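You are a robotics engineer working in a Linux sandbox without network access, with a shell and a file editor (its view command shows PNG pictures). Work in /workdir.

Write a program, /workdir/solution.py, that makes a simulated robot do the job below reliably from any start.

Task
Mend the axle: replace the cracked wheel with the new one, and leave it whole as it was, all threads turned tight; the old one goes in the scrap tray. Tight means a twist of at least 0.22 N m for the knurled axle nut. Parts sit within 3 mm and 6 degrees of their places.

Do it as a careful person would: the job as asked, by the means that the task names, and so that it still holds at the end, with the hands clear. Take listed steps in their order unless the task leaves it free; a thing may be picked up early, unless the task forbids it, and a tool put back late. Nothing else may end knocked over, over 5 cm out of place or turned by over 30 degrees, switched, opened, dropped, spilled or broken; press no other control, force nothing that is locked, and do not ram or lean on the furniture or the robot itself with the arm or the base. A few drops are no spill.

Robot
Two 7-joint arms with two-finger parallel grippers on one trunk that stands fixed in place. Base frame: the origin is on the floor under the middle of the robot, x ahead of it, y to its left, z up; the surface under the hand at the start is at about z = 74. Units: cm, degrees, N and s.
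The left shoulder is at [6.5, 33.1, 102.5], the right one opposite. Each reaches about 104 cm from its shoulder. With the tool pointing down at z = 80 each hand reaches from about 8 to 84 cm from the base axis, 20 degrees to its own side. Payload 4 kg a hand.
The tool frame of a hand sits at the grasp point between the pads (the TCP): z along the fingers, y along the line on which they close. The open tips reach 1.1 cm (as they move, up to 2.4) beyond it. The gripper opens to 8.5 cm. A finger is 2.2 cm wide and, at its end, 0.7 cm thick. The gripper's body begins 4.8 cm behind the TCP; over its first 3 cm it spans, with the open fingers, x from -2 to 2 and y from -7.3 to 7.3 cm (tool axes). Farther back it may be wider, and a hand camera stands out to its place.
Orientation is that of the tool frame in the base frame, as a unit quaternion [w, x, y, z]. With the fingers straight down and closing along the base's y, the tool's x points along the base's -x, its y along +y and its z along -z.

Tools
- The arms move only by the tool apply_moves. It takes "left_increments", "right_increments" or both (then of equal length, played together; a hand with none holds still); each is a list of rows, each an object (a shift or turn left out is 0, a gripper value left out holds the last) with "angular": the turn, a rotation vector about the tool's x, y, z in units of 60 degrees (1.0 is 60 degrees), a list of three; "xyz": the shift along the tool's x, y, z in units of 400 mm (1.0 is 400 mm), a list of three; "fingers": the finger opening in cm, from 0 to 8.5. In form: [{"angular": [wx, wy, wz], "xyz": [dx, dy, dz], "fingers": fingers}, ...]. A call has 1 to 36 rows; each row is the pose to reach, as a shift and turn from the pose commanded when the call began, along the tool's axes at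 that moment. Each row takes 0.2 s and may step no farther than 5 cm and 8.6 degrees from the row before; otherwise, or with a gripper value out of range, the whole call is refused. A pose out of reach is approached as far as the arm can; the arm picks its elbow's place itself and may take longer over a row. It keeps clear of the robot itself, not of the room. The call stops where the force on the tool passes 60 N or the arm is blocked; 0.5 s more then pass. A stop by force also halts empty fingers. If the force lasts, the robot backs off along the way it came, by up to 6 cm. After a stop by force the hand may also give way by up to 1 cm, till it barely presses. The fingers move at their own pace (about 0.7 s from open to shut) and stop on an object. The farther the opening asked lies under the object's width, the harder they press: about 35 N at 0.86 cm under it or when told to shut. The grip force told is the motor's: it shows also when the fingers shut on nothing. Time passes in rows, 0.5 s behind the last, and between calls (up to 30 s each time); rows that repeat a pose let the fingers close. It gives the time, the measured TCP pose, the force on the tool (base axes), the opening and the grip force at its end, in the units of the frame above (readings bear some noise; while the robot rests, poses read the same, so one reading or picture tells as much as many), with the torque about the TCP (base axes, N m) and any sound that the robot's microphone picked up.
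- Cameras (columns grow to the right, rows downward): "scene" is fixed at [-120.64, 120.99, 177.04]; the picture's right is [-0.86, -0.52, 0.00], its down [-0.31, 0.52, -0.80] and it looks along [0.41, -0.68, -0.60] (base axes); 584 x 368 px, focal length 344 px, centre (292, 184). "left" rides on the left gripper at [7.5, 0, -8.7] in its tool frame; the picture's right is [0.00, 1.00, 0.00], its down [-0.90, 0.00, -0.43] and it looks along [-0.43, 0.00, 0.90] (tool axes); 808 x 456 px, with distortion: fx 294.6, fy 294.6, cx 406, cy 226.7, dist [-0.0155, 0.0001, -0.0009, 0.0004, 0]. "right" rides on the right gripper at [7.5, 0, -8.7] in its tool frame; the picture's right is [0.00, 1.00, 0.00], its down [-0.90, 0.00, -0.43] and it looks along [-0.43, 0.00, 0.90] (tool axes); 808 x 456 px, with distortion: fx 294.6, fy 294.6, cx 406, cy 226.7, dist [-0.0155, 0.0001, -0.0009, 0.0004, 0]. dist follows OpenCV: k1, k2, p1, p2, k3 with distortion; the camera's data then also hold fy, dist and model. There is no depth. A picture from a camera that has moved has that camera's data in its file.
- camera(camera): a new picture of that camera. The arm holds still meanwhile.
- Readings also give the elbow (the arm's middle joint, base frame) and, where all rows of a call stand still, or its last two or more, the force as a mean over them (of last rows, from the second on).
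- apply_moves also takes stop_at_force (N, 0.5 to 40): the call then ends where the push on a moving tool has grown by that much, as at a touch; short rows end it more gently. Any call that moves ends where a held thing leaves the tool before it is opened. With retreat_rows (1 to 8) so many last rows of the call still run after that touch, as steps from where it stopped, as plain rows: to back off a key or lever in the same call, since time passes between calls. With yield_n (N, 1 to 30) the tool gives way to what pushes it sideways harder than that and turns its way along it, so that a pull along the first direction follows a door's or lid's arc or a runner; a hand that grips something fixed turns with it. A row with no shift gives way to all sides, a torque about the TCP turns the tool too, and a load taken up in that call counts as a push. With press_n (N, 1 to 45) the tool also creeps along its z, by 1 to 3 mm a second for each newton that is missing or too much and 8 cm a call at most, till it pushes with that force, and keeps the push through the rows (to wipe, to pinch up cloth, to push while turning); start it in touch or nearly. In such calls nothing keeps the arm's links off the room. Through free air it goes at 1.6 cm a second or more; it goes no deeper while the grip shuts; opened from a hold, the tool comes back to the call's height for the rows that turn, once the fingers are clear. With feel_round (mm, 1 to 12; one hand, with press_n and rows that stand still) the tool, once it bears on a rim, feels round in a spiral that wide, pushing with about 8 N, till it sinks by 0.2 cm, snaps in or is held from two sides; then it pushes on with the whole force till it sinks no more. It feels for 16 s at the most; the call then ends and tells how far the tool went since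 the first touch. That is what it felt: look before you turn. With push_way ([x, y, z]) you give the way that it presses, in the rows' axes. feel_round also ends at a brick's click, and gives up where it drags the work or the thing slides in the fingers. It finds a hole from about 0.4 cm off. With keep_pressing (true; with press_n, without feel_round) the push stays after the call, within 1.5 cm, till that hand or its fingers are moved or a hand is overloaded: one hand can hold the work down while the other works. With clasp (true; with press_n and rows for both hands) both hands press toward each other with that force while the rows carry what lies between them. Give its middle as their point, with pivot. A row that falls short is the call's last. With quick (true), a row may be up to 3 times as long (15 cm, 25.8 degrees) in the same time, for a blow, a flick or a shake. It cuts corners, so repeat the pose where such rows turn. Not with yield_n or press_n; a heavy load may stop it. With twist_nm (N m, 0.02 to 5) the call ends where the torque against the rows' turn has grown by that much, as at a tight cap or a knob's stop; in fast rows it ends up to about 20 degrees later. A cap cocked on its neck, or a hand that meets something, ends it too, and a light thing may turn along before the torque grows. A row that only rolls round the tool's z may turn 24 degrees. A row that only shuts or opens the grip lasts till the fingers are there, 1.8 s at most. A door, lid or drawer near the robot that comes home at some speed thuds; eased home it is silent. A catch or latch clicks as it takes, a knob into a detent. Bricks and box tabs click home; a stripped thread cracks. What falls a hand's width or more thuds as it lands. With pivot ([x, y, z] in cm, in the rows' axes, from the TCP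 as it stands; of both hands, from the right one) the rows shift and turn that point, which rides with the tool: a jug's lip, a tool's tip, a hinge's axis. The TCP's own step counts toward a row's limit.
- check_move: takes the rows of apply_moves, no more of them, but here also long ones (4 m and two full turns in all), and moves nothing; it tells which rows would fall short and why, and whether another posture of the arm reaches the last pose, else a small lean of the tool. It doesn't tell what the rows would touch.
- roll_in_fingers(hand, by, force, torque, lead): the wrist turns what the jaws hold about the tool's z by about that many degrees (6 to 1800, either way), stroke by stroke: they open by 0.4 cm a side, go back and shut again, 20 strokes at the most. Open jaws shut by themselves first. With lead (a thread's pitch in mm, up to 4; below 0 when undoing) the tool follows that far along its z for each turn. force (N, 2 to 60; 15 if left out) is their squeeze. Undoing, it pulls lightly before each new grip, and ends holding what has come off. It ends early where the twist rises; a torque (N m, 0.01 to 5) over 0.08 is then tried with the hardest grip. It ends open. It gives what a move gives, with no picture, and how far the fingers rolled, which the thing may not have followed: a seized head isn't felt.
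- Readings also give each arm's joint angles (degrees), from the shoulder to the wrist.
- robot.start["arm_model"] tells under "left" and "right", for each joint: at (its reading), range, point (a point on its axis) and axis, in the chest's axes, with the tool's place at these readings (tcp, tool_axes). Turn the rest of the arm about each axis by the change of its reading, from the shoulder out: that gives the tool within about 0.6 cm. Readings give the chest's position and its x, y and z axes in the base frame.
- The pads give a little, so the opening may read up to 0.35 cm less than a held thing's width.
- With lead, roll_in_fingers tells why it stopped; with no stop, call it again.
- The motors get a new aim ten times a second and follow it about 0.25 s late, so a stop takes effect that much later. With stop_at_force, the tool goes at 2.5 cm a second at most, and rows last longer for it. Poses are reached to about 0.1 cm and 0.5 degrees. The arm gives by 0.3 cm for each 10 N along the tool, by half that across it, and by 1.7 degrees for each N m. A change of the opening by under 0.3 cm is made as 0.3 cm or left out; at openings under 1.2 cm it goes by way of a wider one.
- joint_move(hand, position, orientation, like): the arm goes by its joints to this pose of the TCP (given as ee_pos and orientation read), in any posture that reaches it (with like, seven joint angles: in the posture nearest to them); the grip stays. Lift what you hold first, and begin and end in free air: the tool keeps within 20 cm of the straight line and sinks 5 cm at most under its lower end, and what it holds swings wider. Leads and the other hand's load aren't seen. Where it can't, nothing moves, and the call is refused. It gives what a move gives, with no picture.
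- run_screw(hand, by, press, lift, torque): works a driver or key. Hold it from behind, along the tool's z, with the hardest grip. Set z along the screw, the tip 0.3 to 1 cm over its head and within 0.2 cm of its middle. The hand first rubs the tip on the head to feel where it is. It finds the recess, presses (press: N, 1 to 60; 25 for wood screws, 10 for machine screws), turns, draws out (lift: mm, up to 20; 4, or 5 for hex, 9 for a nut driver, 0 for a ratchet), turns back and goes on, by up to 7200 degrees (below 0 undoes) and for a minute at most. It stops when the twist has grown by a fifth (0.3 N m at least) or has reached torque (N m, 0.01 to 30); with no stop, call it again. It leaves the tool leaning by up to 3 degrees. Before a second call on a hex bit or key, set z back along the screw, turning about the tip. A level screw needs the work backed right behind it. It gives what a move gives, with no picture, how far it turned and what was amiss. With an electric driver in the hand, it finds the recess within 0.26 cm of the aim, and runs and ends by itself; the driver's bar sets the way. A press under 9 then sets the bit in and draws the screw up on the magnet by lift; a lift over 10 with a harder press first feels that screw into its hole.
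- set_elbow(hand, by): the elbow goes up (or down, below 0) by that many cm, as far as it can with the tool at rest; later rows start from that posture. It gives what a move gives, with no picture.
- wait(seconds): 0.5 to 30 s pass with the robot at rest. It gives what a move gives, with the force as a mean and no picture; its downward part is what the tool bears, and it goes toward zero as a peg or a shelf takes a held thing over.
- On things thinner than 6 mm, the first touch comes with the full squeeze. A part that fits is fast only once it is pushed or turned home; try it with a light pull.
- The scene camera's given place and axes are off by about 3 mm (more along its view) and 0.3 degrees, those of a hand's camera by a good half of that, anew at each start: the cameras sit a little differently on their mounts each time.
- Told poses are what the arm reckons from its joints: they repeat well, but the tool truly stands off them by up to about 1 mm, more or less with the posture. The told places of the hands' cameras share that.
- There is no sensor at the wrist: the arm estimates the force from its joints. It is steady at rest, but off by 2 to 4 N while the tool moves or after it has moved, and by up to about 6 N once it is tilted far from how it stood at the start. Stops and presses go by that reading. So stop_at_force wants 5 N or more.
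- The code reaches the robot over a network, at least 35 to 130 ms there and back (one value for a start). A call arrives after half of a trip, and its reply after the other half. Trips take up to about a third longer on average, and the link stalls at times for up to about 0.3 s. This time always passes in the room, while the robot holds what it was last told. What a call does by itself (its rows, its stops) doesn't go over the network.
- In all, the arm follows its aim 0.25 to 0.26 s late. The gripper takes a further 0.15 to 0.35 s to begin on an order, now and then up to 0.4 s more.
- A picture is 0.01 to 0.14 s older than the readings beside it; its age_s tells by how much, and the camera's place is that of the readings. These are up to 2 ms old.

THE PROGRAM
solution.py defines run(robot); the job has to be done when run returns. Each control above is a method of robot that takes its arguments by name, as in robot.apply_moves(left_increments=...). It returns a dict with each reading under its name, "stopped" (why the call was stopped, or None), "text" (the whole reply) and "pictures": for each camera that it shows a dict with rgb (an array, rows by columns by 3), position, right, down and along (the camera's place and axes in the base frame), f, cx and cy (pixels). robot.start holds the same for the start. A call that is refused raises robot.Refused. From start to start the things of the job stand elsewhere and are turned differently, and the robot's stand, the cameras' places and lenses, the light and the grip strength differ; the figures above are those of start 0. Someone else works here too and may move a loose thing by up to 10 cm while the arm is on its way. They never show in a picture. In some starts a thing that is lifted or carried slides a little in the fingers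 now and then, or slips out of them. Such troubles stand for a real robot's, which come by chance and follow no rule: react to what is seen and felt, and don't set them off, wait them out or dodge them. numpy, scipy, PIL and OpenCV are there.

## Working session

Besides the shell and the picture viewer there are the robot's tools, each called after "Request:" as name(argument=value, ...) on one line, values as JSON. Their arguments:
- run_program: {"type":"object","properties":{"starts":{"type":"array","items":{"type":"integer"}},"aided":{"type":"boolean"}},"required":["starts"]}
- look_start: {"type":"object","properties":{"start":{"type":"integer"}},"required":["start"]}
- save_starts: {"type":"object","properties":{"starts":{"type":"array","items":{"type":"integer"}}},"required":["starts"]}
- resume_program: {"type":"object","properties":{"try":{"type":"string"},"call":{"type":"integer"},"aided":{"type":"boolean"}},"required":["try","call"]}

Start 0 reads:
clock: 0.0
left_ee_pos: [30.14, 22.58, 124.42]
left_orientation: [0.0, -0.002, 1.0, 0.0]
left_ft_force: [0.0, 0.0, 0.0]
left_torque: [0.0, 0.0, 0.0]
left_gripper_width: 8.52
left_grip_force: 0.0
left_joint angles: [79.4, -8.4, 45.2, 75.1, 6.4, 110.8, 147.6]
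left_elbow: [5.58, 38.8, 144.2]
right_ee_pos: [45.33, -7.71, 111.59]
right_orientation: [0.002, 0.0, 1.0, 0.0]
right_ft_force: [0.0, 0.0, 0.0]
right_torque: [0.0, 0.0, 0.0]
right_gripper_width: 8.52
right_grip_force: 0.1
right_joint angles: [19.7, 22.8, -21.4, 66.6, 8.3, 91.9, 140.7]
right_elbow: [21.41, -28.1, 141.3]
chest position: [-0.0, 0.01, 102.47]
chest axes: [[1.0, 0.0004, 0.0], [-0.0004, 1.0, 0.0], [0.0, 0.0, 1.0]]
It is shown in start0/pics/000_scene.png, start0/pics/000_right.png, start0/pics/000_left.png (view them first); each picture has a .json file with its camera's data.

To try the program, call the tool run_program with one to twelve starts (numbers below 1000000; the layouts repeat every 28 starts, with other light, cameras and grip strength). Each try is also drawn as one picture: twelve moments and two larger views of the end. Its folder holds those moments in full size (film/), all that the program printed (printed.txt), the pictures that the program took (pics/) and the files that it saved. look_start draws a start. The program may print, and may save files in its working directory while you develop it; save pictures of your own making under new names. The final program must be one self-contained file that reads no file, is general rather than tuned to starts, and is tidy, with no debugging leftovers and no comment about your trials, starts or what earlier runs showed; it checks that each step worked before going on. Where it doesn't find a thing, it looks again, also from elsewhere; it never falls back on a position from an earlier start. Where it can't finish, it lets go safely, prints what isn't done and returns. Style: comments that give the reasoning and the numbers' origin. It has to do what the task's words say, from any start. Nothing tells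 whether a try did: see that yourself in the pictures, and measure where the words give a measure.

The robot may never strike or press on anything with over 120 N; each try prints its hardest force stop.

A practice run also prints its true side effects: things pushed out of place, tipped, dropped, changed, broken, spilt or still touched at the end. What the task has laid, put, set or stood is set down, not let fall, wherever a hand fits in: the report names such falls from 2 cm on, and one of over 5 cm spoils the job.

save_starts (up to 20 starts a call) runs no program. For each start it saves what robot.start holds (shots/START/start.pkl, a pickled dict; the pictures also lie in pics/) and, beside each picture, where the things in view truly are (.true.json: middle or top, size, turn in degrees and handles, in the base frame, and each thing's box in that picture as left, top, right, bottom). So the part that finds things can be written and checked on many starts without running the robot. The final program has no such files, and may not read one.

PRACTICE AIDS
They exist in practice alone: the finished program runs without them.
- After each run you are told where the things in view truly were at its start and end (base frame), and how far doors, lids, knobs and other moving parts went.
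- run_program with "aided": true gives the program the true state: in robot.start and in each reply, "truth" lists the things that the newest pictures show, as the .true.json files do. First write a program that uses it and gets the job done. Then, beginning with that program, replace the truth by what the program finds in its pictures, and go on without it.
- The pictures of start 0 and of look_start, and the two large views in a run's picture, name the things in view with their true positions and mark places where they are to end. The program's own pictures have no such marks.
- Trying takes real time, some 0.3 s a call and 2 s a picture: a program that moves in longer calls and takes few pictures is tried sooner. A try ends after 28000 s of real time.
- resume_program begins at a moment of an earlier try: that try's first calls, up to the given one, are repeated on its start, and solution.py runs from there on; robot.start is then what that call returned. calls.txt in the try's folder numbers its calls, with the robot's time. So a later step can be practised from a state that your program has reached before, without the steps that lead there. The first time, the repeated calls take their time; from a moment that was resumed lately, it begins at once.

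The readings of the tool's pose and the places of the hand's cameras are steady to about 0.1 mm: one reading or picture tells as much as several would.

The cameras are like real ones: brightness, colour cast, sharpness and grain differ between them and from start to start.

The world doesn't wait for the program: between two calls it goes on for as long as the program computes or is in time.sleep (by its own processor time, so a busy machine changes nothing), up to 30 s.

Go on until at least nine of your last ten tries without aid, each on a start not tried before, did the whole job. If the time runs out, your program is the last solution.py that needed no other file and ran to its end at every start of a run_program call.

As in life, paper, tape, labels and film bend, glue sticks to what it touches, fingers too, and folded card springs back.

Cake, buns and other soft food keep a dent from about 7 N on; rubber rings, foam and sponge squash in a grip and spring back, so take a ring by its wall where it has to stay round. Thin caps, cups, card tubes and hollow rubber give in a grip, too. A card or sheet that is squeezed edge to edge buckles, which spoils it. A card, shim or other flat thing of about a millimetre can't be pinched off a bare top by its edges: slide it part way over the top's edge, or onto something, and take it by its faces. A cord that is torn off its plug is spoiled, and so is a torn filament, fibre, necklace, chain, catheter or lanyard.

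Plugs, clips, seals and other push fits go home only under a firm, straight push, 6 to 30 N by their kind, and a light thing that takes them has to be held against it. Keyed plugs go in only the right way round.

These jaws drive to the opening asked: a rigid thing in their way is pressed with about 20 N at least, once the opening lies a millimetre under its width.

```bash
cd /workdir; ls -laR . | head -50; cat start0/pics/*.json; nproc; free -g; python3 -c "import cv2, numpy, scipy; print(cv2.__version__, numpy.__version__, scipy.__version__)"
```

```text
.:
total 16
drwxr-xr-x  4 agent agent 4096 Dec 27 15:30 .
drwxr-xr-x 22 root  root  4096 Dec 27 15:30 ..
drwxr-xr-x  2 agent agent 4096 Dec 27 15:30 pics
drwxr-xr-x  3 agent agent 4096 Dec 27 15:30 start0

./pics:
total 8
drwxr-xr-x 2 agent agent 4096 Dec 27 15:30 .
drwxr-xr-x 4 agent agent 4096 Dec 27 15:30 ..

./start0:
total 12
drwxr-xr-x 3 agent agent 4096 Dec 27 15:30 .
drwxr-xr-x 4 agent agent 4096 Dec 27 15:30 ..
drwxr-xr-x 2 agent agent 4096 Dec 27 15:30 pics

./start0/pics:
total 1316
drwxr-xr-x 2 agent agent   4096 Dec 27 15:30 .
drwxr-xr-x 3 agent agent   4096 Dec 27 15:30 ..
-rw-r--r-- 1 agent agent    272 Jan  1  1970 000_left.json
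-rw-r--r-- 1 agent agent 415187 Jan  1  1970 000_left.png
-rw-r--r-- 1 agent agent    273 Jan  1  1970 000_right.json
-rw-r--r-- 1 agent agent 550555 Jan  1  1970 000_right.png
-rw-r--r-- 1 agent agent    200 Jan  1  1970 000_scene.json
-rw-r--r-- 1 agent agent 352596 Jan  1  1970 000_scene.png
{"position": [22.64, 22.58, 133.13], "right": [-0.0045, 1.0, 0.0005], "down": [0.9025, 0.0038, 0.4305], "along": [0.4305, 0.0024, -0.9025], "f": 294.6, "cx": 406.0, "cy": 226.7, "fy": 294.6, "dist": [-0.0155, 0.0001, -0.0009, 0.0004, 0], "model": "radial", "age_s": 0.053}{"position": [37.82, -7.73, 120.3], "right": [-0.0018, 1.0, -0.0011], "down": [0.9014, 0.0022, 0.4331], "along": [0.4331, -0.0002, -0.9014], "f": 294.6, "cx": 406.0, "cy": 226.7, "fy": 294.6, "dist": [-0.0155, 0.0001, -0.0009, 0.0004, 0], "model": "radial", "age_s": 0.037}{"position": [-120.64, 120.99, 177.04], "right": [-0.8565, -0.5162, 0.0], "down": [-0.3104, 0.5151, -0.7989], "along": [0.4124, -0.6843, -0.6014], "f": 344.1, "cx": 292.0, "cy": 184.0, "age_s": 0.043}2
               total        used        free      shared  buff/cache   available
Mem:               3           0           3           0           0           3
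Swap:              0           0           0
4.12.0 2.3.5 1.16.1
```

View /workdir/start0/pics/000_scene.png

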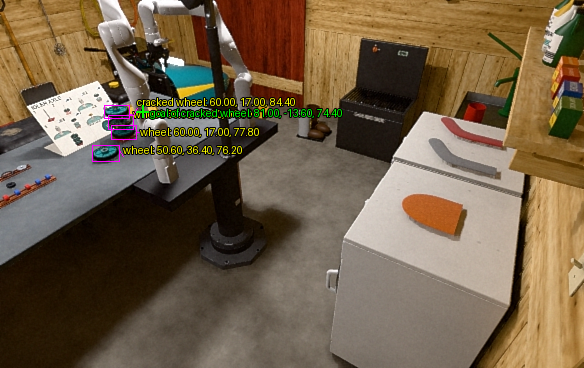

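View /workdir/start0/pics/000_right.png

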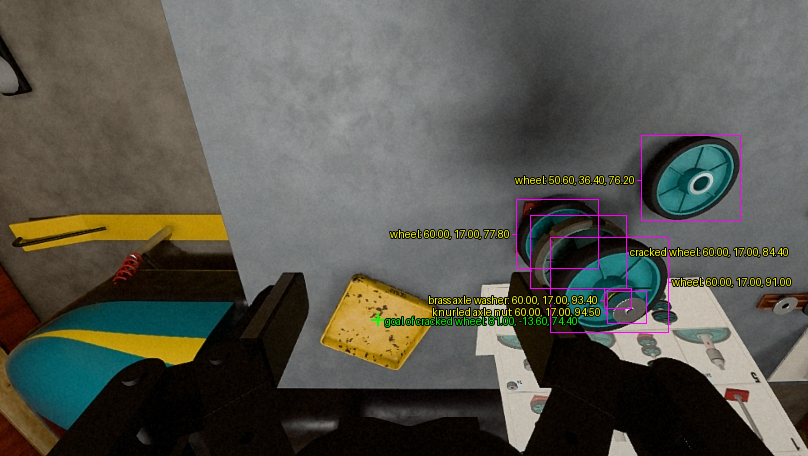

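View /workdir/start0/pics/000_left.png

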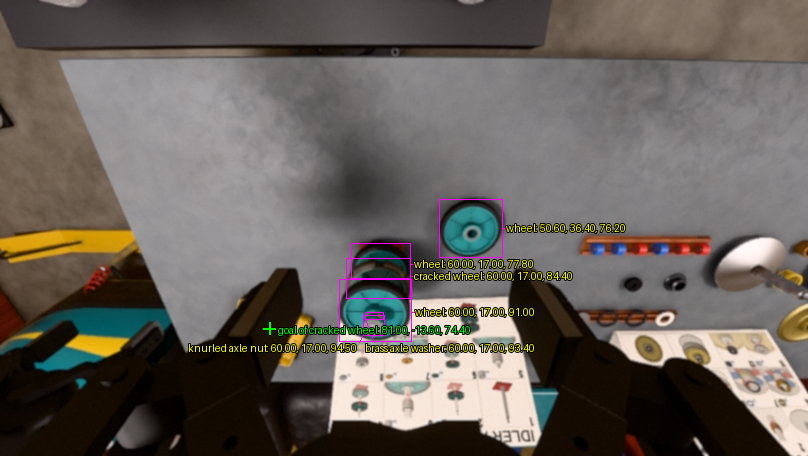

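Request:
save_starts(starts=[0,1,2,3,4,5,6,7,8,9,10,11,12,13,14,15,16,17,18,19])

```text
shots/0: start.pkl, pics/000_scene.true.json, pics/000_right.true.json, pics/000_left.true.json
shots/1: start.pkl, pics/000_scene.true.json, pics/000_right.true.json, pics/000_left.true.json
shots/2: start.pkl, pics/000_scene.true.json, pics/000_right.true.json, pics/000_left.true.json
shots/3: start.pkl, pics/000_scene.true.json, pics/000_right.true.json, pics/000_left.true.json
shots/4: start.pkl, pics/000_scene.true.json, pics/000_right.true.json, pics/000_left.true.json
shots/5: start.pkl, pics/000_scene.true.json, pics/000_right.true.json, pics/000_left.true.json
shots/6: start.pkl, pics/000_scene.true.json, pics/000_right.true.json, pics/000_left.true.json
shots/7: start.pkl, pics/000_scene.true.json, pics/000_right.true.json, pics/000_left.true.json
shots/8: start.pkl, pics/000_scene.true.json, pics/000_right.true.json, pics/000_left.true.json
shots/9: start.pkl, pics/000_scene.true.json, pics/000_right.true.json, pics/000_left.true.json
shots/10: start.pkl, pics/000_scene.true.json, pics/000_right.true.json, pics/000_left.true.json
shots/11: start.pkl, pics/000_scene.true.json, pics/000_right.true.json, pics/000_left.true.json
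shots/12: start.pkl, pics/000_scene.true.json, pics/000_right.true.json, pics/000_left.true.json
shots/13: start.pkl, pics/000_scene.true.json, pics/000_right.true.json, pics/000_left.true.json
shots/14: start.pkl, pics/000_scene.true.json, pics/000_right.true.json, pics/000_left.true.json
shots/15: start.pkl, pics/000_scene.true.json, pics/000_right.true.json, pics/000_left.true.json
shots/16: start.pkl, pics/000_scene.true.json, pics/000_right.true.json, pics/000_left.true.json
shots/17: start.pkl, pics/000_scene.true.json, pics/000_right.true.json, pics/000_left.true.json
shots/18: start.pkl, pics/000_scene.true.json, pics/000_right.true.json, pics/000_left.true.json
shots/19: start.pkl, pics/000_scene.true.json, pics/000_right.true.json, pics/000_left.true.json
```

Request:
save_starts(starts=[20,21,22,23,24,25,26,27])

```text
shots/20: start.pkl, pics/000_scene.true.json, pics/000_right.true.json, pics/000_left.true.json
shots/21: start.pkl, pics/000_scene.true.json, pics/000_right.true.json, pics/000_left.true.json
shots/22: start.pkl, pics/000_scene.true.json, pics/000_right.true.json, pics/000_left.true.json
shots/23: start.pkl, pics/000_scene.true.json, pics/000_right.true.json, pics/000_left.true.json
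shots/24: start.pkl, pics/000_scene.true.json, pics/000_right.true.json, pics/000_left.true.json
shots/25: start.pkl, pics/000_scene.true.json, pics/000_right.true.json, pics/000_left.true.json
shots/26: start.pkl, pics/000_scene.true.json, pics/000_right.true.json, pics/000_left.true.json
shots/27: start.pkl, pics/000_scene.true.json, pics/000_right.true.json, pics/000_left.true.json
```

```bash
cd /workdir; ls shots/0/pics; cat shots/0/pics/*.true.json; python3 -c "
import pickle
d=pickle.load(open('shots/0/start.pkl','rb'))
for k,v in d.items():
    if k=='pictures':
        for c,p in v.items(): print(c,{a:(b if a!='rgb' else b.shape) for a,b in p.items()})
    else: print(k,v)
"
```

```text
000_left.json
000_left.png
000_left.true.json
000_right.json
000_right.png
000_right.true.json
000_scene.json
000_scene.png
000_scene.true.json
{"time_s": 0.0, "things": [{"name": "wheel", "centre": [60.0, 17.0, 77.8], "size": [13.1, 13.1, 4.4], "yaw": -90.0, "tilt": 0, "foot_top_z": [75.6, 80.0], "box": [351, 243, 410, 278]}, {"name": "wheel", "centre": [50.6, 36.4, 76.2], "size": [13.1, 13.1, 4.4], "yaw": 62.0, "tilt": 0, "foot_top_z": [74.0, 78.4], "box": [439, 199, 502, 257]}, {"name": "wheel", "centre": [60.0, 17.0, 91.0], "size": [13.1, 13.1, 4.4], "yaw": -90.0, "tilt": 0, "foot_top_z": [88.8, 93.2], "box": [339, 279, 411, 341]}, {"name": "brass axle washer", "centre": [60.0, 17.0, 93.4], "size": [3.2, 3.2, 0.5], "yaw": -90.0, "tilt": 0, "foot_top_z": [93.2, 93.7], "box": [365, 312, 383, 319]}, {"name": "knurled axle nut", "centre": [60.0, 17.0, 94.5], "size": [3.6, 3.6, 1.6], "yaw": -90.0, "tilt": 0, "foot_top_z": [93.7, 95.3], "box": [363, 315, 384, 335]}, {"name": "cracked wheel", "centre": [60.0, 17.0, 84.4], "size": [13.1, 13.1, 4.4], "yaw": -90.0, "tilt": 0, "foot_top_z":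 [82.2, 86.6], "box": [346, 258, 410, 298]}, {"name": "scrap tray", "top": [81.0, -13.6, 74.4], "size": [17.4, 17.4], "yaw": -117.0}]}{"time_s": 0.0, "things": [{"name": "wheel", "centre": [60.0, 17.0, 77.8], "size": [13.1, 13.1, 4.4], "yaw": -90.0, "tilt": 0, "foot_top_z": [75.6, 80.0], "box": [516, 199, 598, 268]}, {"name": "wheel", "centre": [50.6, 36.4, 76.2], "size": [13.1, 13.1, 4.4], "yaw": 62.0, "tilt": 0, "foot_top_z": [74.0, 78.4], "box": [641, 135, 740, 220]}, {"name": "wheel", "centre": [60.0, 17.0, 91.0], "size": [13.1, 13.1, 4.4], "yaw": -90.0, "tilt": 0, "foot_top_z": [88.8, 93.2], "box": [550, 237, 668, 332]}, {"name": "brass axle washer", "centre": [60.0, 17.0, 93.4], "size": [3.2, 3.2, 0.5], "yaw": -90.0, "tilt": 0, "foot_top_z": [93.2, 93.7], "box": [604, 288, 631, 308]}, {"name": "knurled axle nut", "centre": [60.0, 17.0, 94.5], "size": [3.6, 3.6, 1.6], "yaw": -90.0, "tilt": 0, "foot_top_z": [93.7, 95.3], "box": [607, 291, 646, 323]}, {"name": "cracked wheel", "centre": [60.0, 17.0, 84.4], "size": [13.1, 13.1, 4.4], "yaw": -90.0, "tilt": 0, "foot_top_z": [82.2, 86.6], "box": [530, 215, 626, 288]}, {"name": "scrap tray", "top": [81.0, -13.6, 74.4], "size": [17.4, 17.4], "yaw": -117.0}]}{"time_s": 0.0, "things": [{"name": "wheel", "centre": [60.0, 17.0, 77.8], "size": [13.1, 13.1, 4.4], "yaw": -90.0, "tilt": 0, "foot_top_z": [75.6, 80.0], "box": [111, 125, 136, 139]}, {"name": "wheel", "centre": [50.6, 36.4, 76.2], "size": [13.1, 13.1, 4.4], "yaw": 62.0, "tilt": 0, "foot_top_z": [74.0, 78.4], "box": [92, 145, 119, 161]}, {"name": "wheel", "centre": [60.0, 17.0, 91.0], "size": [13.1, 13.1, 4.4], "yaw": -90.0, "tilt": 0, "foot_top_z": [88.8, 93.2], "box": [104, 105, 129, 118]}, {"name": "brass axle washer", "centre": [60.0, 17.0, 93.4], "size": [3.2, 3.2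, 0.5], "yaw": -90.0, "tilt": 0, "foot_top_z": [93.2, 93.7]}, {"name": "knurled axle nut", "centre": [60.0, 17.0, 94.5], "size": [3.6, 3.6, 1.6], "yaw": -90.0, "tilt": 0, "foot_top_z": [93.7, 95.3]}, {"name": "cracked wheel", "centre": [60.0, 17.0, 84.4], "size": [13.1, 13.1, 4.4], "yaw": -90.0, "tilt": 0, "foot_top_z": [82.2, 86.6], "box": [108, 115, 133, 129]}, {"name": "scrap tray", "top": [81.0, -13.6, 74.4], "size": [17.4, 17.4], "yaw": -117.0}]}stopped None
text clock: 0.0
left_ee_pos: [30.14, 22.58, 124.42]
left_orientation: [0.0, -0.002, 1.0, 0.0]
left_ft_force: [0.0, 0.0, 0.0]
left_torque: [0.0, 0.0, 0.0]
left_gripper_width: 8.52
left_grip_force: 0.0
left_joint angles: [79.4, -8.4, 45.2, 75.1, 6.4, 110.8, 147.6]
left_elbow: [5.58, 38.8, 144.2]
right_ee_pos: [45.33, -7.71, 111.59]
right_orientation: [0.002, 0.0, 1.0, 0.0]
right_ft_force: [0.0, 0.0, 0.0]
right_torque: [0.0, 0.0, 0.0]
right_gripper_width: 8.52
right_grip_force: 0.1
right_joint angles: [19.7, 22.8, -21.4, 66.6, 8.3, 91.9, 140.7]
right_elbow: [21.41, -28.1, 141.3]
chest position: [-0.0, 0.01, 102.47]
chest axes: [[1.0, 0.0004, 0.0], [-0.0004, 1.0, 0.0], [0.0, 0.0, 1.0]]
clock 0.0
left_ee_pos [30.14, 22.58, 124.42]
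left_orientation [0.0, -0.002, 1.0, 0.0]
left_ft_force [0.0, 0.0, 0.0]
left_torque [0.0, 0.0, 0.0]
left_gripper_width 8.52
left_grip_force 0.0
left_joint angles [79.4, -8.4, 45.2, 75.1, 6.4, 110.8, 147.6]
left_elbow [5.58, 38.8, 144.2]
right_ee_pos [45.33, -7.71, 111.59]
right_orientation [0.002, 0.0, 1.0, 0.0]
right_ft_force [0.0, 0.0, 0.0]
right_torque [0.0, 0.0, 0.0]
right_gripper_width 8.52
right_grip_force 0.1
right_joint angles [19.7, 22.8, -21.4, 66.6, 8.3, 91.9, 140.7]
right_elbow [21.41, -28.1, 141.3]
chest position [-0.0, 0.01, 102.47]
chest axes [[1.0, 0.0004, 0.0], [-0.0004, 1.0, 0.0], [0.0, 0.0, 1.0]]
scene {'position': array([-120.64,  120.99,  177.04]), 'right': array([-0.8565, -0.5162,  0.    ]), 'down': array([-0.3104,  0.5151, -0.7989]), 'along': array([ 0.4124, -0.6843, -0.6014]), 'f': 344.1, 'cx': 292.0, 'cy': 184.0, 'age_s': 0.043, 'rgb': (368, 584, 3)}
right {'position': array([ 37.82,  -7.73, 120.3 ]), 'right': array([-0.0018,  1.    , -0.0011]), 'down': array([0.9014, 0.0022, 0.4331]), 'along': array([ 4.331e-01, -2.000e-04, -9.014e-01]), 'f': 294.6, 'cx': 406.0, 'cy': 226.7, 'fy': 294.6, 'dist': array([-0.0155,  0.0001, -0.0009,  0.0004,  0.    ]), 'model': 'radial', 'age_s': 0.037, 'rgb': (456, 808, 3)}
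left {'position': array([ 22.64,  22.58, 133.13]), 'right': array([-4.5e-03,  1.0e+00,  5.0e-04]), 'down': array([0.9025, 0.0038, 0.4305]), 'along': array([ 0.4305,  0.0024, -0.9025]), 'f': 294.6, 'cx': 406.0, 'cy': 226.7, 'fy': 294.6, 'dist': array([-0.0155,  0.0001, -0.0009,  0.0004,  0.    ]), 'model': 'radial', 'age_s': 0.053, 'rgb': (456, 808, 3)}
arm_model {'left': {'at': [79.38, -8.42, 45.21, 75.08, 6.43, 110.78, 147.65], 'range': [[-175.0, 175.0], [-126.0, 126.0], [-175.0, 175.0], [2.0, 145.0], [-175.0, 175.0], [-117.0, 117.0], [-175.0, 175.0]], 'point': [[6.0, 33.0, -12.84], [6.53, 33.1, 0.0], [6.59, 36.25, 20.81], [5.66, 38.75, 41.69], [21.79, 27.84, 49.14], [30.16, 22.55, 52.9], [30.16, 22.55, 36.15]], 'axis': [[0.0, 0.0, -1.0], [0.9829, 0.1844, 0.0], [-0.027, 0.144, 0.9892], [0.563, 0.8199, -0.104], [0.7912, -0.4984, 0.3545], [0.5327, 0.8463, 0.0008], [0.0002, 0.0008, -1.0]], 'slides': [False, False, False, False, False, False, False], 'tcp': [30.16, 22.56, 21.95], 'tool_axes': [[-1.0, -0.0029, -0.0002], [-0.0029, 1.0, 0.0008], [0.0002, 0.0008, -1.0]]}, 'right': {'at': [19.7, 22.84, -21.43, 66.57, 8.29, 91.9, 140.72], 'range': [[-175.0, 175.0], [-126.0, 126.0], [-175.0, 175.0], [2.0, 145.0], [-175.0, 175.0], [-117.0, 117.0], [-175.0, 175.0]], 'point': [[6.0, -33.0, -12.84], [6.18, -33.51, 0.0], [14.08, -31.35, 19.39], [21.37, -28.12, 38.87], [37.08, -14.44, 39.69], [45.27, -7.72, 40.06], [45.3, -7.71, 23.31]], 'axis': [[0.0, 0.0, 1.0], [-0.3371, 0.9415, 0.0], [-0.3654, -0.1308, -0.9216], [-0.6308, 0.7628, 0.1418], [-0.7733, -0.633, -0.035], [-0.6333, 0.7739, -0.0023], [-0.0028, 0.0006, 1.0]], 'slides': [False, False, False, False, False, False, False], 'tcp': [45.34, -7.72, 9.11], 'tool_axes': [[-1.0, -0.0002, -0.0028], [-0.0002, 1.0, -0.0006], [0.0028, -0.0006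, -1.0]]}}
```

```bash
cd /workdir; python3 -c "
import json,pickle
for s in range(28):
    seen={}
    for c in ['scene','right','left']:
        t=json.load(open(f'shots/{s}/pics/000_{c}.true.json'))
        for o in (t if isinstance(t,list) else t['things']):
            seen.setdefault((o['name'],str(o.get('middle',o.get('top')))),[o,''])[1]+=c[0]
    d=pickle.load(open(f'shots/{s}/start.pkl','rb'))
    print('---',s,d['left_ee_pos'],d['right_ee_pos'],d['chest position'])
    for k,(o,c) in seen.items(): print('   ',c,{a:b for a,b in o.items() if a not in ('box',)})
" | cut -c1-220 | head -150
```

```text
--- 0 [30.14, 22.58, 124.42] [45.33, -7.71, 111.59] [-0.0, 0.01, 102.47]
    sssrrrlll {'name': 'wheel', 'centre': [60.0, 17.0, 77.8], 'size': [13.1, 13.1, 4.4], 'yaw': -90.0, 'tilt': 0, 'foot_top_z': [75.6, 80.0]}
    srl {'name': 'brass axle washer', 'centre': [60.0, 17.0, 93.4], 'size': [3.2, 3.2, 0.5], 'yaw': -90.0, 'tilt': 0, 'foot_top_z': [93.2, 93.7]}
    srl {'name': 'knurled axle nut', 'centre': [60.0, 17.0, 94.5], 'size': [3.6, 3.6, 1.6], 'yaw': -90.0, 'tilt': 0, 'foot_top_z': [93.7, 95.3]}
    srl {'name': 'cracked wheel', 'centre': [60.0, 17.0, 84.4], 'size': [13.1, 13.1, 4.4], 'yaw': -90.0, 'tilt': 0, 'foot_top_z': [82.2, 86.6]}
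    srl {'name': 'scrap tray', 'top': [81.0, -13.6, 74.4], 'size': [17.4, 17.4], 'yaw': -117.0}
--- 1 [37.71, 26.36, 114.39] [35.89, -11.19, 120.49] [-0.01, -0.01, 102.46]
    sssrrrlll {'name': 'wheel', 'centre': [65.0, 12.0, 77.8], 'size': [13.1, 13.1, 4.4], 'yaw': -90.0, 'tilt': 0, 'foot_top_z': [75.6, 80.0]}
    srl {'name': 'brass axle washer', 'centre': [65.0, 12.0, 93.4], 'size': [3.2, 3.2, 0.5], 'yaw': -90.0, 'tilt': 0, 'foot_top_z': [93.2, 93.7]}
    srl {'name': 'knurled axle nut', 'centre': [65.0, 12.0, 94.5], 'size': [3.6, 3.6, 1.6], 'yaw': -90.0, 'tilt': 0, 'foot_top_z': [93.7, 95.3]}
    srl {'name': 'cracked wheel', 'centre': [65.0, 12.0, 84.4], 'size': [13.1, 13.1, 4.4], 'yaw': -90.0, 'tilt': 0, 'foot_top_z': [82.2, 86.6]}
    srl {'name': 'scrap tray', 'top': [67.5, -23.0, 74.4], 'size': [17.4, 17.4], 'yaw': -100.0}
--- 2 [43.33, 15.35, 111.53] [32.53, -18.91, 122.01] [-0.01, -0.0, 102.47]
    sssrrrlll {'name': 'wheel', 'centre': [65.0, -8.0, 77.8], 'size': [13.1, 13.1, 4.4], 'yaw': -90.0, 'tilt': 0, 'foot_top_z': [75.6, 80.0]}
    srl {'name': 'brass axle washer', 'centre': [65.0, -8.0, 93.4], 'size': [3.2, 3.2, 0.5], 'yaw': -90.0, 'tilt': 0, 'foot_top_z': [93.2, 93.7]}
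    srl {'name': 'knurled axle nut', 'centre': [65.0, -8.0, 94.5], 'size': [3.6, 3.6, 1.6], 'yaw': -90.0, 'tilt': 0, 'foot_top_z': [93.7, 95.3]}
    srl {'name': 'cracked wheel', 'centre': [65.0, -8.0, 84.4], 'size': [13.1, 13.1, 4.4], 'yaw': -90.0, 'tilt': 0, 'foot_top_z': [82.2, 86.6]}
    srl {'name': 'scrap tray', 'top': [88.5, -27.6, 74.4], 'size': [17.4, 17.4], 'yaw': -92.0}
--- 3 [44.82, 10.26, 111.52] [39.14, -24.16, 115.86] [0.0, 0.02, 102.47]
    sssrrrlll {'name': 'wheel', 'centre': [65.0, -8.0, 77.8], 'size': [13.1, 13.1, 4.4], 'yaw': -90.0, 'tilt': 0, 'foot_top_z': [75.6, 80.0]}
    srl {'name': 'brass axle washer', 'centre': [65.0, -8.0, 93.4], 'size': [3.2, 3.2, 0.5], 'yaw': -90.0, 'tilt': 0, 'foot_top_z': [93.2, 93.7]}
    srl {'name': 'knurled axle nut', 'centre': [65.0, -8.0, 94.5], 'size': [3.6, 3.6, 1.6], 'yaw': -90.0, 'tilt': 0, 'foot_top_z': [93.7, 95.3]}
    srl {'name': 'cracked wheel', 'centre': [65.0, -8.0, 84.4], 'size': [13.1, 13.1, 4.4], 'yaw': -90.0, 'tilt': 0, 'foot_top_z': [82.2, 86.6]}
    srl {'name': 'scrap tray', 'top': [72.7, -38.8, 74.4], 'size': [17.4, 17.4], 'yaw': -104.0}
--- 4 [33.39, 17.32, 122.21] [43.36, -15.36, 111.51] [-0.0, 0.0, 102.48]
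    sssrrrlll {'name': 'wheel', 'centre': [60.0, 7.0, 77.8], 'size': [13.1, 13.1, 4.4], 'yaw': -90.0, 'tilt': 0, 'foot_top_z': [75.6, 80.0]}
    srl {'name': 'brass axle washer', 'centre': [60.0, 7.0, 93.4], 'size': [3.2, 3.2, 0.5], 'yaw': -90.0, 'tilt': 0, 'foot_top_z': [93.2, 93.7]}
    srl {'name': 'knurled axle nut', 'centre': [60.0, 7.0, 94.5], 'size': [3.6, 3.6, 1.6], 'yaw': -90.0, 'tilt': 0, 'foot_top_z': [93.7, 95.3]}
    srl {'name': 'cracked wheel', 'centre': [60.0, 7.0, 84.4], 'size': [13.1, 13.1, 4.4], 'yaw': -90.0, 'tilt': 0, 'foot_top_z': [82.2, 86.6]}
    srl {'name': 'scrap tray', 'top': [65.3, -27.3, 74.4], 'size': [17.4, 17.4], 'yaw': -115.0}
    srl {'name': 'scrap tray', 'centre': [65.3, -27.3, 75.4], 'size': [18.0, 18.0, 2.8], 'yaw': -115.0, 'tilt': 0, 'foot_top_z': [74.0, 76.8]}
--- 5 [39.68, 23.18, 117.52] [44.59, -11.13, 111.5] [-0.0, 0.0, 102.49]
    sssrrrlll {'name': 'wheel', 'centre': [60.0, 7.0, 77.8], 'size': [13.1, 13.1, 4.4], 'yaw': -90.0, 'tilt': 0, 'foot_top_z': [75.6, 80.0]}
    srl {'name': 'brass axle washer', 'centre': [60.0, 7.0, 93.4], 'size': [3.2, 3.2, 0.5], 'yaw': -90.0, 'tilt': 0, 'foot_top_z': [93.2, 93.7]}
    srl {'name': 'knurled axle nut', 'centre': [60.0, 7.0, 94.5], 'size': [3.6, 3.6, 1.6], 'yaw': -90.0, 'tilt': 0, 'foot_top_z': [93.7, 95.3]}
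    srl {'name': 'cracked wheel', 'centre': [60.0, 7.0, 84.4], 'size': [13.1, 13.1, 4.4], 'yaw': -90.0, 'tilt': 0, 'foot_top_z': [82.2, 86.6]}
    srl {'name': 'scrap tray', 'top': [82.3, -16.7, 74.4], 'size': [17.4, 17.4], 'yaw': -125.0}
--- 6 [35.03, 13.7, 120.59] [42.77, -16.93, 111.52] [0.0, 0.0, 102.47]
    sssrrrlll {'name': 'wheel', 'centre': [60.0, -3.0, 77.8], 'size': [13.1, 13.1, 4.4], 'yaw': -90.0, 'tilt': 0, 'foot_top_z': [75.6, 80.0]}
    srl {'name': 'knurled axle nut', 'centre': [60.0, -3.0, 94.5], 'size': [3.6, 3.6, 1.6], 'yaw': -90.0, 'tilt': 0, 'foot_top_z': [93.7, 95.3]}
    srl {'name': 'cracked wheel', 'centre': [60.0, -3.0, 84.4], 'size': [13.1, 13.1, 4.4], 'yaw': -90.0, 'tilt': 0, 'foot_top_z': [82.2, 86.6]}
    srl {'name': 'scrap tray', 'top': [68.4, -34.2, 74.4], 'size': [17.4, 17.4], 'yaw': -99.0}
--- 7 [31.06, 21.24, 124.3] [37.07, -6.61, 118.79] [0.01, 0.01, 102.5]
    sssrrrlll {'name': 'wheel', 'centre': [65.0, 12.0, 77.8], 'size': [13.1, 13.1, 4.4], 'yaw': -90.0, 'tilt': 0, 'foot_top_z': [75.6, 80.0]}
    srl {'name': 'brass axle washer', 'centre': [65.0, 12.0, 93.4], 'size': [3.2, 3.2, 0.5], 'yaw': -90.0, 'tilt': 0, 'foot_top_z': [93.2, 93.7]}
    srl {'name': 'knurled axle nut', 'centre': [65.0, 12.0, 94.5], 'size': [3.6, 3.6, 1.6], 'yaw': -90.0, 'tilt': 0, 'foot_top_z': [93.7, 95.3]}
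    srl {'name': 'cracked wheel', 'centre': [65.0, 12.0, 84.4], 'size': [13.1, 13.1, 4.4], 'yaw': -90.0, 'tilt': 0, 'foot_top_z': [82.2, 86.6]}
    srl {'name': 'scrap tray', 'top': [82.6, -21.0, 74.4], 'size': [17.4, 17.4], 'yaw': -90.0}
--- 8 [40.64, 21.51, 115.9] [36.05, -10.8, 117.06] [-0.01, 0.0, 102.48]
    sssrrrlll {'name': 'wheel', 'centre': [65.0, 2.0, 77.8], 'size': [13.1, 13.1, 4.4], 'yaw': -90.0, 'tilt': 0, 'foot_top_z': [75.6, 80.0]}
    srl {'name': 'brass axle washer', 'centre': [65.0, 2.0, 93.4], 'size': [3.2, 3.2, 0.5], 'yaw': -90.0, 'tilt': 0, 'foot_top_z': [93.2, 93.7]}
    srl {'name': 'knurled axle nut', 'centre': [65.0, 2.0, 94.5], 'size': [3.6, 3.6, 1.6], 'yaw': -90.0, 'tilt': 0, 'foot_top_z': [93.7, 95.3]}
    srl {'name': 'cracked wheel', 'centre': [65.0, 2.0, 84.4], 'size': [13.1, 13.1, 4.4], 'yaw': -90.0, 'tilt': 0, 'foot_top_z': [82.2, 86.6]}
    srl {'name': 'scrap tray', 'top': [67.7, -16.1, 74.4], 'size': [17.4, 17.4], 'yaw': -91.0}
--- 9 [53.99, 6.38, 114.27] [38.77, -24.62, 113.89] [0.01, -0.0, 102.49]
    sssrrrlll {'name': 'wheel', 'centre': [60.0, -13.0, 77.8], 'size': [13.1, 13.1, 4.4], 'yaw': -90.0, 'tilt': 0, 'foot_top_z': [75.6, 80.0]}
    srl {'name': 'brass axle washer', 'centre': [60.0, -13.0, 93.4], 'size': [3.2, 3.2, 0.5], 'yaw': -90.0, 'tilt': 0, 'foot_top_z': [93.2, 93.7]}
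    srl {'name': 'knurled axle nut', 'centre': [60.0, -13.0, 94.5], 'size': [3.6, 3.6, 1.6], 'yaw': -90.0, 'tilt': 0, 'foot_top_z': [93.7, 95.3]}
    srl {'name': 'cracked wheel', 'centre': [60.0, -13.0, 84.4], 'size': [13.1, 13.1, 4.4], 'yaw': -90.0, 'tilt': 0, 'foot_top_z': [82.2, 86.6]}
    srl {'name': 'scrap tray', 'top': [67.2, -38.8, 74.4], 'size': [17.4, 17.4], 'yaw': -120.0}
--- 10 [36.05, 10.8, 120.78] [32.27, -19.31, 120.99] [-0.01, -0.01, 102.48]
    sssrrrlll {'name': 'wheel', 'centre': [60.0, -3.0, 77.8], 'size': [13.1, 13.1, 4.4], 'yaw': -90.0, 'tilt': 0, 'foot_top_z': [75.6, 80.0]}
    srl {'name': 'brass axle washer', 'centre': [60.0, -3.0, 93.4], 'size': [3.2, 3.2, 0.5], 'yaw': -90.0, 'tilt': 0, 'foot_top_z': [93.2, 93.7]}
    srl {'name': 'knurled axle nut', 'centre': [60.0, -3.0, 94.5], 'size': [3.6, 3.6, 1.6], 'yaw': -90.0, 'tilt': 0, 'foot_top_z': [93.7, 95.3]}
    srl {'name': 'cracked wheel', 'centre': [60.0, -3.0, 84.4], 'size': [13.1, 13.1, 4.4], 'yaw': -90.0, 'tilt': 0, 'foot_top_z': [82.2, 86.6]}
    srl {'name': 'scrap tray', 'top': [82.9, -20.8, 74.4], 'size': [17.4, 17.4], 'yaw': -117.0}
--- 11 [35.73, 11.81, 119.16] [39.24, -23.93, 111.48] [-0.01, -0.0, 102.49]
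    sssrrrlll {'name': 'wheel', 'centre': [60.0, -13.0, 77.8], 'size': [13.1, 13.1, 4.4], 'yaw': -90.0, 'tilt': 0, 'foot_top_z': [75.6, 80.0]}
    srl {'name': 'brass axle washer', 'centre': [60.0, -13.0, 93.4], 'size': [3.2, 3.2, 0.5], 'yaw': -90.0, 'tilt': 0, 'foot_top_z': [93.2, 93.7]}
    srl {'name': 'knurled axle nut', 'centre': [60.0, -13.0, 94.5], 'size': [3.6, 3.6, 1.6], 'yaw': -90.0, 'tilt': 0, 'foot_top_z': [93.7, 95.3]}
    srl {'name': 'cracked wheel', 'centre': [60.0, -13.0, 84.4], 'size': [13.1, 13.1, 4.4], 'yaw': -90.0, 'tilt': 0, 'foot_top_z': [82.2, 86.6]}
    srl {'name': 'scrap tray', 'top': [82.7, -30.3, 74.4], 'size': [17.4, 17.4], 'yaw': -109.0}
--- 12 [41.84, 19.17, 116.29] [35.03, -13.62, 115.65] [-0.0, -0.01, 102.5]
    sssrrrlll {'name': 'wheel', 'centre': [65.0, 2.0, 77.8], 'size': [13.1, 13.1, 4.4], 'yaw': -90.0, 'tilt': 0, 'foot_top_z': [75.6, 80.0]}
    srl {'name': 'brass axle washer', 'centre': [65.0, 2.0, 93.4], 'size': [3.2, 3.2, 0.5], 'yaw': -90.0, 'tilt': 0, 'foot_top_z': [93.2, 93.7]}
    srl {'name': 'knurled axle nut', 'centre': [65.0, 2.0, 94.5], 'size': [3.6, 3.6, 1.6], 'yaw': -90.0, 'tilt': 0, 'foot_top_z': [93.7, 95.3]}
    srl {'name': 'cracked wheel', 'centre': [65.0, 2.0, 84.4], 'size': [13.1, 13.1, 4.4], 'yaw': -90.0, 'tilt': 0, 'foot_top_z': [82.2, 86.6]}
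    srl {'name': 'scrap tray', 'top': [75.7, -19.6, 74.4], 'size': [17.4, 17.4], 'yaw': -85.0}
--- 13 [38.17, 25.57, 115.33] [35.94, -11.09, 117.26] [0.02, -0.01, 102.46]
    sssrrrlll {'name': 'wheel', 'centre': [65.0, 12.0, 77.8], 'size': [13.1, 13.1, 4.4], 'yaw': -90.0, 'tilt': 0, 'foot_top_z': [75.6, 80.0]}
    srl {'name': 'brass axle washer', 'centre': [65.0, 12.0, 93.4], 'size': [3.2, 3.2, 0.5], 'yaw': -90.0, 'tilt': 0, 'foot_top_z': [93.2, 93.7]}
    srl {'name': 'knurled axle nut', 'centre': [65.0, 12.0, 94.5], 'size': [3.6, 3.6, 1.6], 'yaw': -90.0, 'tilt': 0, 'foot_top_z': [93.7, 95.3]}
    srl {'name': 'cracked wheel', 'centre': [65.0, 12.0, 84.4], 'size': [13.1, 13.1, 4.4], 'yaw': -90.0, 'tilt': 0, 'foot_top_z': [82.2, 86.6]}
    srl {'name': 'scrap tray', 'top': [79.0, -13.2, 74.4], 'size': [17.4, 17.4], 'yaw': -91.0}
--- 14 [40.95, 20.96, 115.0] [42.66, -17.18, 111.58] [0.0, -0.0, 102.49]
    sssrrrlll {'name': 'wheel', 'centre': [60.0, 7.0, 77.8], 'size': [13.1, 13.1, 4.4], 'yaw': -90.0, 'tilt': 0, 'foot_top_z': [75.6, 80.0]}
    srl {'name': 'brass axle washer', 'centre': [60.0, 7.0, 93.4], 'size': [3.2, 3.2, 0.5], 'yaw': -90.0, 'tilt': 0, 'foot_top_z': [93.2, 93.7]}
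    srl {'name': 'knurled axle nut', 'centre': [60.0, 7.0, 94.5], 'size': [3.6, 3.6, 1.6], 'yaw': -90.0, 'tilt': 0, 'foot_top_z': [93.7, 95.3]}
    srl {'name': 'cracked wheel', 'centre': [60.0, 7.0, 84.4], 'size': [13.1, 13.1, 4.4], 'yaw': -90.0, 'tilt': 0, 'foot_top_z': [82.2, 86.6]}
    srl {'name': 'scrap tray', 'top': [84.3, -16.9, 74.4], 'size': [17.4, 17.4], 'yaw': -124.0}
--- 15 [36.06, 10.59, 116.79] [33.88, -16.41, 116.85] [0.01, -0.0, 102.46]
    sssrrrlll {'name': 'wheel', 'centre': [60.0, -3.0, 77.8], 'size': [13.1, 13.1, 4.4], 'yaw': -90.0, 'tilt': 0, 'foot_top_z': [75.6, 80.0]}
    srl {'name': 'brass axle washer', 'centre': [60.0, -3.0, 93.4], 'size': [3.2, 3.2, 0.5], 'yaw': -90.0, 'tilt': 0, 'foot_top_z': [93.2, 93.7]}
    srl {'name': 'knurled axle nut', 'centre': [60.0, -3.0, 94.5], 'size': [3.6, 3.6, 1.6], 'yaw': -90.0, 'tilt': 0, 'foot_top_z': [93.7, 95.3]}
    srl {'name': 'cracked wheel', 'centre': [60.0, -3.0, 84.4], 'size': [13.1, 13.1, 4.4], 'yaw': -90.0, 'tilt': 0, 'foot_top_z': [82.2, 86.6]}
    srl {'name': 'scrap tray', 'top': [61.3, -32.3, 74.4], 'size': [17.4, 17.4], 'yaw': -114.0}
--- 16 [31.36, 20.8, 120.27] [45.55, -6.4, 111.52] [-0.01, 0.01, 102.47]
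    sssrrrlll {'name': 'wheel', 'centre': [60.0, 17.0, 77.8], 'size': [13.1, 13.1, 4.4], 'yaw': -90.0, 'tilt': 0, 'foot_top_z': [75.6, 80.0]}
    srl {'name': 'brass axle washer', 'centre': [60.0, 17.0, 93.4], 'size': [3.2, 3.2, 0.5], 'yaw': -90.0, 'tilt': 0, 'foot_top_z': [93.2, 93.7]}
    srl {'name': 'knurled axle nut', 'centre': [60.0, 17.0, 94.5], 'size': [3.6, 3.6, 1.6], 'yaw': -90.0, 'tilt': 0, 'foot_top_z': [93.7, 95.3]}
    srl {'name': 'cracked wheel', 'centre': [60.0, 17.0, 84.4], 'size': [13.1, 13.1, 4.4], 'yaw': -90.0, 'tilt': 0, 'foot_top_z': [82.2, 86.6]}
    srl {'name': 'scrap tray', 'top': [84.3, -11.2, 74.4], 'size': [17.4, 17.4], 'yaw': -51.0}
--- 17 [34.63, 14.79, 116.16] [35.1, -13.49, 117.1] [-0.0, -0.02, 102.47]
    sssrrrlll {'name': 'wheel', 'centre': [65.0, 2.0, 77.8], 'size': [13.1, 13.1, 4.4], 'yaw': -90.0, 'tilt': 0, 'foot_top_z': [75.6, 80.0]}
    srl {'name': 'brass axle washer', 'centre': [65.0, 2.0, 93.4], 'size': [3.2, 3.2, 0.5], 'yaw': -90.0, 'tilt': 0, 'foot_top_z': [93.2, 93.7]}
    srl {'name': 'knurled axle nut', 'centre': [65.0, 2.0, 94.5], 'size': [3.6, 3.6, 1.6], 'yaw': -90.0, 'tilt': 0, 'foot_top_z': [93.7, 95.3]}
    srl {'name': 'cracked wheel', 'centre': [65.0, 2.0, 84.4], 'size': [13.1, 13.1, 4.4], 'yaw': -90.0, 'tilt': 0, 'foot_top_z': [82.2, 86.6]}
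    srl {'name': 'scrap tray', 'top': [77.2, -24.0, 74.4], 'size': [17.4, 17.4], 'yaw': -81.0}
--- 18 [36.7, 8.21, 119.72] [38.15, -25.76, 117.16] [-0.0, -0.0, 102.48]
    sssrrrlll {'name': 'wheel', 'centre': [65.0, -8.0, 77.8], 'size': [13.1, 13.1, 4.4], 'yaw': -90.0, 'tilt': 0, 'foot_top_z': [75.6, 80.0]}
    srl {'name': 'brass axle washer', 'centre': [65.0, -8.0, 93.4], 'size': [3.2, 3.2, 0.5], 'yaw': -90.0, 'tilt': 0, 'foot_top_z': [93.2, 93.7]}
    srl {'name': 'knurled axle nut', 'centre': [65.0, -8.0, 94.5], 'size': [3.6, 3.6, 1.6], 'yaw': -90.0, 'tilt': 0, 'foot_top_z': [93.7, 95.3]}
    srl {'name': 'cracked wheel', 'centre': [65.0, -8.0, 84.4], 'size': [13.1, 13.1, 4.4], 'yaw': -90.0, 'tilt': 0, 'foot_top_z': [82.2, 86.6]}
    srl {'name': 'scrap tray', 'top': [66.8, -28.7, 74.4], 'size': [17.4, 17.4], 'yaw': -104.0}
--- 19 [40.72, 21.43, 116.11] [36.39, -9.6, 115.65] [-0.01, -0.0, 102.48]
    sssrrrlll {'name': 'wheel', 'centre': [60.0, 7.0, 77.8], 'size': [13.1, 13.1, 4.4], 'yaw': -90.0, 'tilt': 0, 'foot_top_z': [75.6, 80.0]}
    srl {'name': 'brass axle washer', 'centre': [60.0, 7.0, 93.4], 'size': [3.2, 3.2, 0.5], 'yaw': -90.0, 'tilt': 0, 'foot_top_z': [93.2, 93.7]}
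    srl {'name': 'knurled axle nut', 'centre': [60.0, 7.0, 94.5], 'size': [3.6, 3.6, 1.6], 'yaw': -90.0, 'tilt': 0, 'foot_top_z': [93.7, 95.3]}
    srl {'name': 'cracked wheel', 'centre': [60.0, 7.0, 84.4], 'size': [13.1, 13.1, 4.4], 'yaw': -90.0, 'tilt': 0, 'foot_top_z': [82.2, 86.6]}
    srl {'name': 'scrap tray', 'top': [67.5, -20.6, 74.4], 'size': [17.4, 17.4], 'yaw': -94.0}
--- 20 [35.74, 11.73, 117.73] [40.38, -22.01, 113.56] [-0.0, -0.0, 102.49]
    sssrrrlll {'name': 'wheel', 'centre': [60.0, -3.0, 77.8], 'size': [13.1, 13.1, 4.4], 'yaw': -90.0, 'tilt': 0, 'foot_top_z': [75.6, 80.0]}
    srl {'name': 'brass axle washer', 'centre': [60.0, -3.0, 93.4], 'size': [3.2, 3.2, 0.5], 'yaw': -90.0, 'tilt': 0, 'foot_top_z': [93.2, 93.7]}
    srl {'name': 'knurled axle nut', 'centre': [60.0, -3.0, 94.5], 'size': [3.6, 3.6, 1.6], 'yaw': -90.0, 'tilt': 0, 'foot_top_z': [93.7, 95.3]}
    srl {'name': 'cracked wheel', 'centre': [60.0, -3.0, 84.4], 'size': [13.1, 13.1, 4.4], 'yaw': -90.0, 'tilt': 0, 'foot_top_z': [82.2, 86.6]}
    srl {'name': 'scrap tray', 'top': [83.4, -27.1, 74.4], 'size': [17.4, 17.4], 'yaw': -95.0}
--- 21 [36.41, 9.42, 116.32] [38.82, -24.74, 117.06] [0.01, -0.01, 102.5]
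    sssrrrlll {'name': 'wheel', 'centre': [60.0, -13.0, 77.8], 'size': [13.1, 13.1, 4.4], 'yaw': -90.0, 'tilt': 0, 'foot_top_z': [75.6, 80.0]}
    srl {'name': 'brass axle washer', 'centre': [60.0, -13.0, 93.4], 'size': [3.2, 3.2, 0.5], 'yaw': -90.0, 'tilt': 0, 'foot_top_z': [93.2, 93.7]}
    srl {'name': 'knurled axle nut', 'centre': [60.0, -13.0, 94.5], 'size': [3.6, 3.6, 1.6], 'yaw': -90.0, 'tilt': 0, 'foot_top_z': [93.7, 95.3]}
    srl {'name': 'cracked wheel', 'centre': [60.0, -13.0, 84.4], 'size': [13.1, 13.1, 4.4], 'yaw': -90.0, 'tilt': 0, 'foot_top_z': [82.2, 86.6]}
    srl {'name': 'scrap tray', 'top': [64.1, -32.9, 74.4], 'size': [17.4, 17.4], 'yaw': -91.0}
--- 22 [35.56, 12.41, 117.43] [42.15, -18.42, 111.5] [-0.01, 0.03, 102.49]
    sssrrrlll {'name': 'wheel', 'centre': [65.0, 2.0, 77.8], 'size': [13.1, 13.1, 4.4], 'yaw': -90.0, 'tilt': 0, 'foot_top_z': [75.6, 80.0]}
    srl {'name': 'brass axle washer', 'centre': [65.0, 2.0, 93.4], 'size': [3.2, 3.2, 0.5], 'yaw': -90.0, 'tilt': 0, 'foot_top_z': [93.2, 93.7]}
    srl {'name': 'knurled axle nut', 'centre': [65.0, 2.0, 94.5], 'size': [3.6, 3.6, 1.6], 'yaw': -90.0, 'tilt': 0, 'foot_top_z': [93.7, 95.3]}
    srl {'name': 'cracked wheel', 'centre': [65.0, 2.0, 84.4], 'size': [13.1, 13.1, 4.4], 'yaw': -90.0, 'tilt': 0, 'foot_top_z': [82.2, 86.6]}
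    srl {'name': 'scrap tray', 'top': [69.1, -28.1, 74.4], 'size': [17.4, 17.4], 'yaw': -64.0}
--- 23 [40.15, 22.43, 111.51] [43.28, -15.56, 114.0] [0.01, 0.0, 102.48]
    sssrrrlll {'name': 'wheel', 'centre': [60.0, 2.0, 77.8], 'size': [13.1, 13.1, 4.4], 'yaw': -90.0, 'tilt': 0, 'foot_top_z': [75.6, 80.0]}
    srl {'name': 'knurled axle nut', 'centre': [60.0, 2.0, 94.5], 'size': [3.6, 3.6, 1.6], 'yaw': -90.0, 'tilt': 0, 'foot_top_z': [93.7, 95.3]}
    srl {'name': 'cracked wheel', 'centre': [60.0, 2.0, 84.4], 'size': [13.1, 13.1, 4.4], 'yaw': -90.0, 'tilt': 0, 'foot_top_z': [82.2, 86.6]}
    srl {'name': 'scrap tray', 'top': [64.3, -27.2, 74.4], 'size': [17.4, 17.4], 'yaw': -85.0}
--- 24 [40.81, 35.96, 111.53] [45.85, -3.7, 116.14] [-0.0, 0.0, 102.48]
    sssrrrlll {'name': 'wheel', 'centre': [70.0, 27.0, 77.8], 'size': [13.1, 13.1, 4.4], 'yaw': -90.0, 'tilt': 0, 'foot_top_z': [75.6, 80.0]}
    srl {'name': 'brass axle washer', 'centre': [70.0, 27.0, 93.4], 'size': [3.2, 3.2, 0.5], 'yaw': -90.0, 'tilt': 0, 'foot_top_z': [93.2, 93.7]}
    srl {'name': 'knurled axle nut', 'centre': [70.0, 27.0, 94.5], 'size': [3.6, 3.6, 1.6], 'yaw': -90.0, 'tilt': 0, 'foot_top_z': [93.7, 95.3]}
    srl {'name': 'cracked wheel', 'centre': [70.0, 27.0, 84.4], 'size': [13.1, 13.1, 4.4], 'yaw': -90.0, 'tilt': 0, 'foot_top_z': [82.2, 86.6]}
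    srl {'name': 'scrap tray', 'top': [91.1, -0.8, 74.4], 'size': [17.4, 17.4], 'yaw': -99.0}
--- 25 [34.37, 15.26, 118.53] [44.29, -12.49, 111.53] [0.02, -0.01, 102.48]
```

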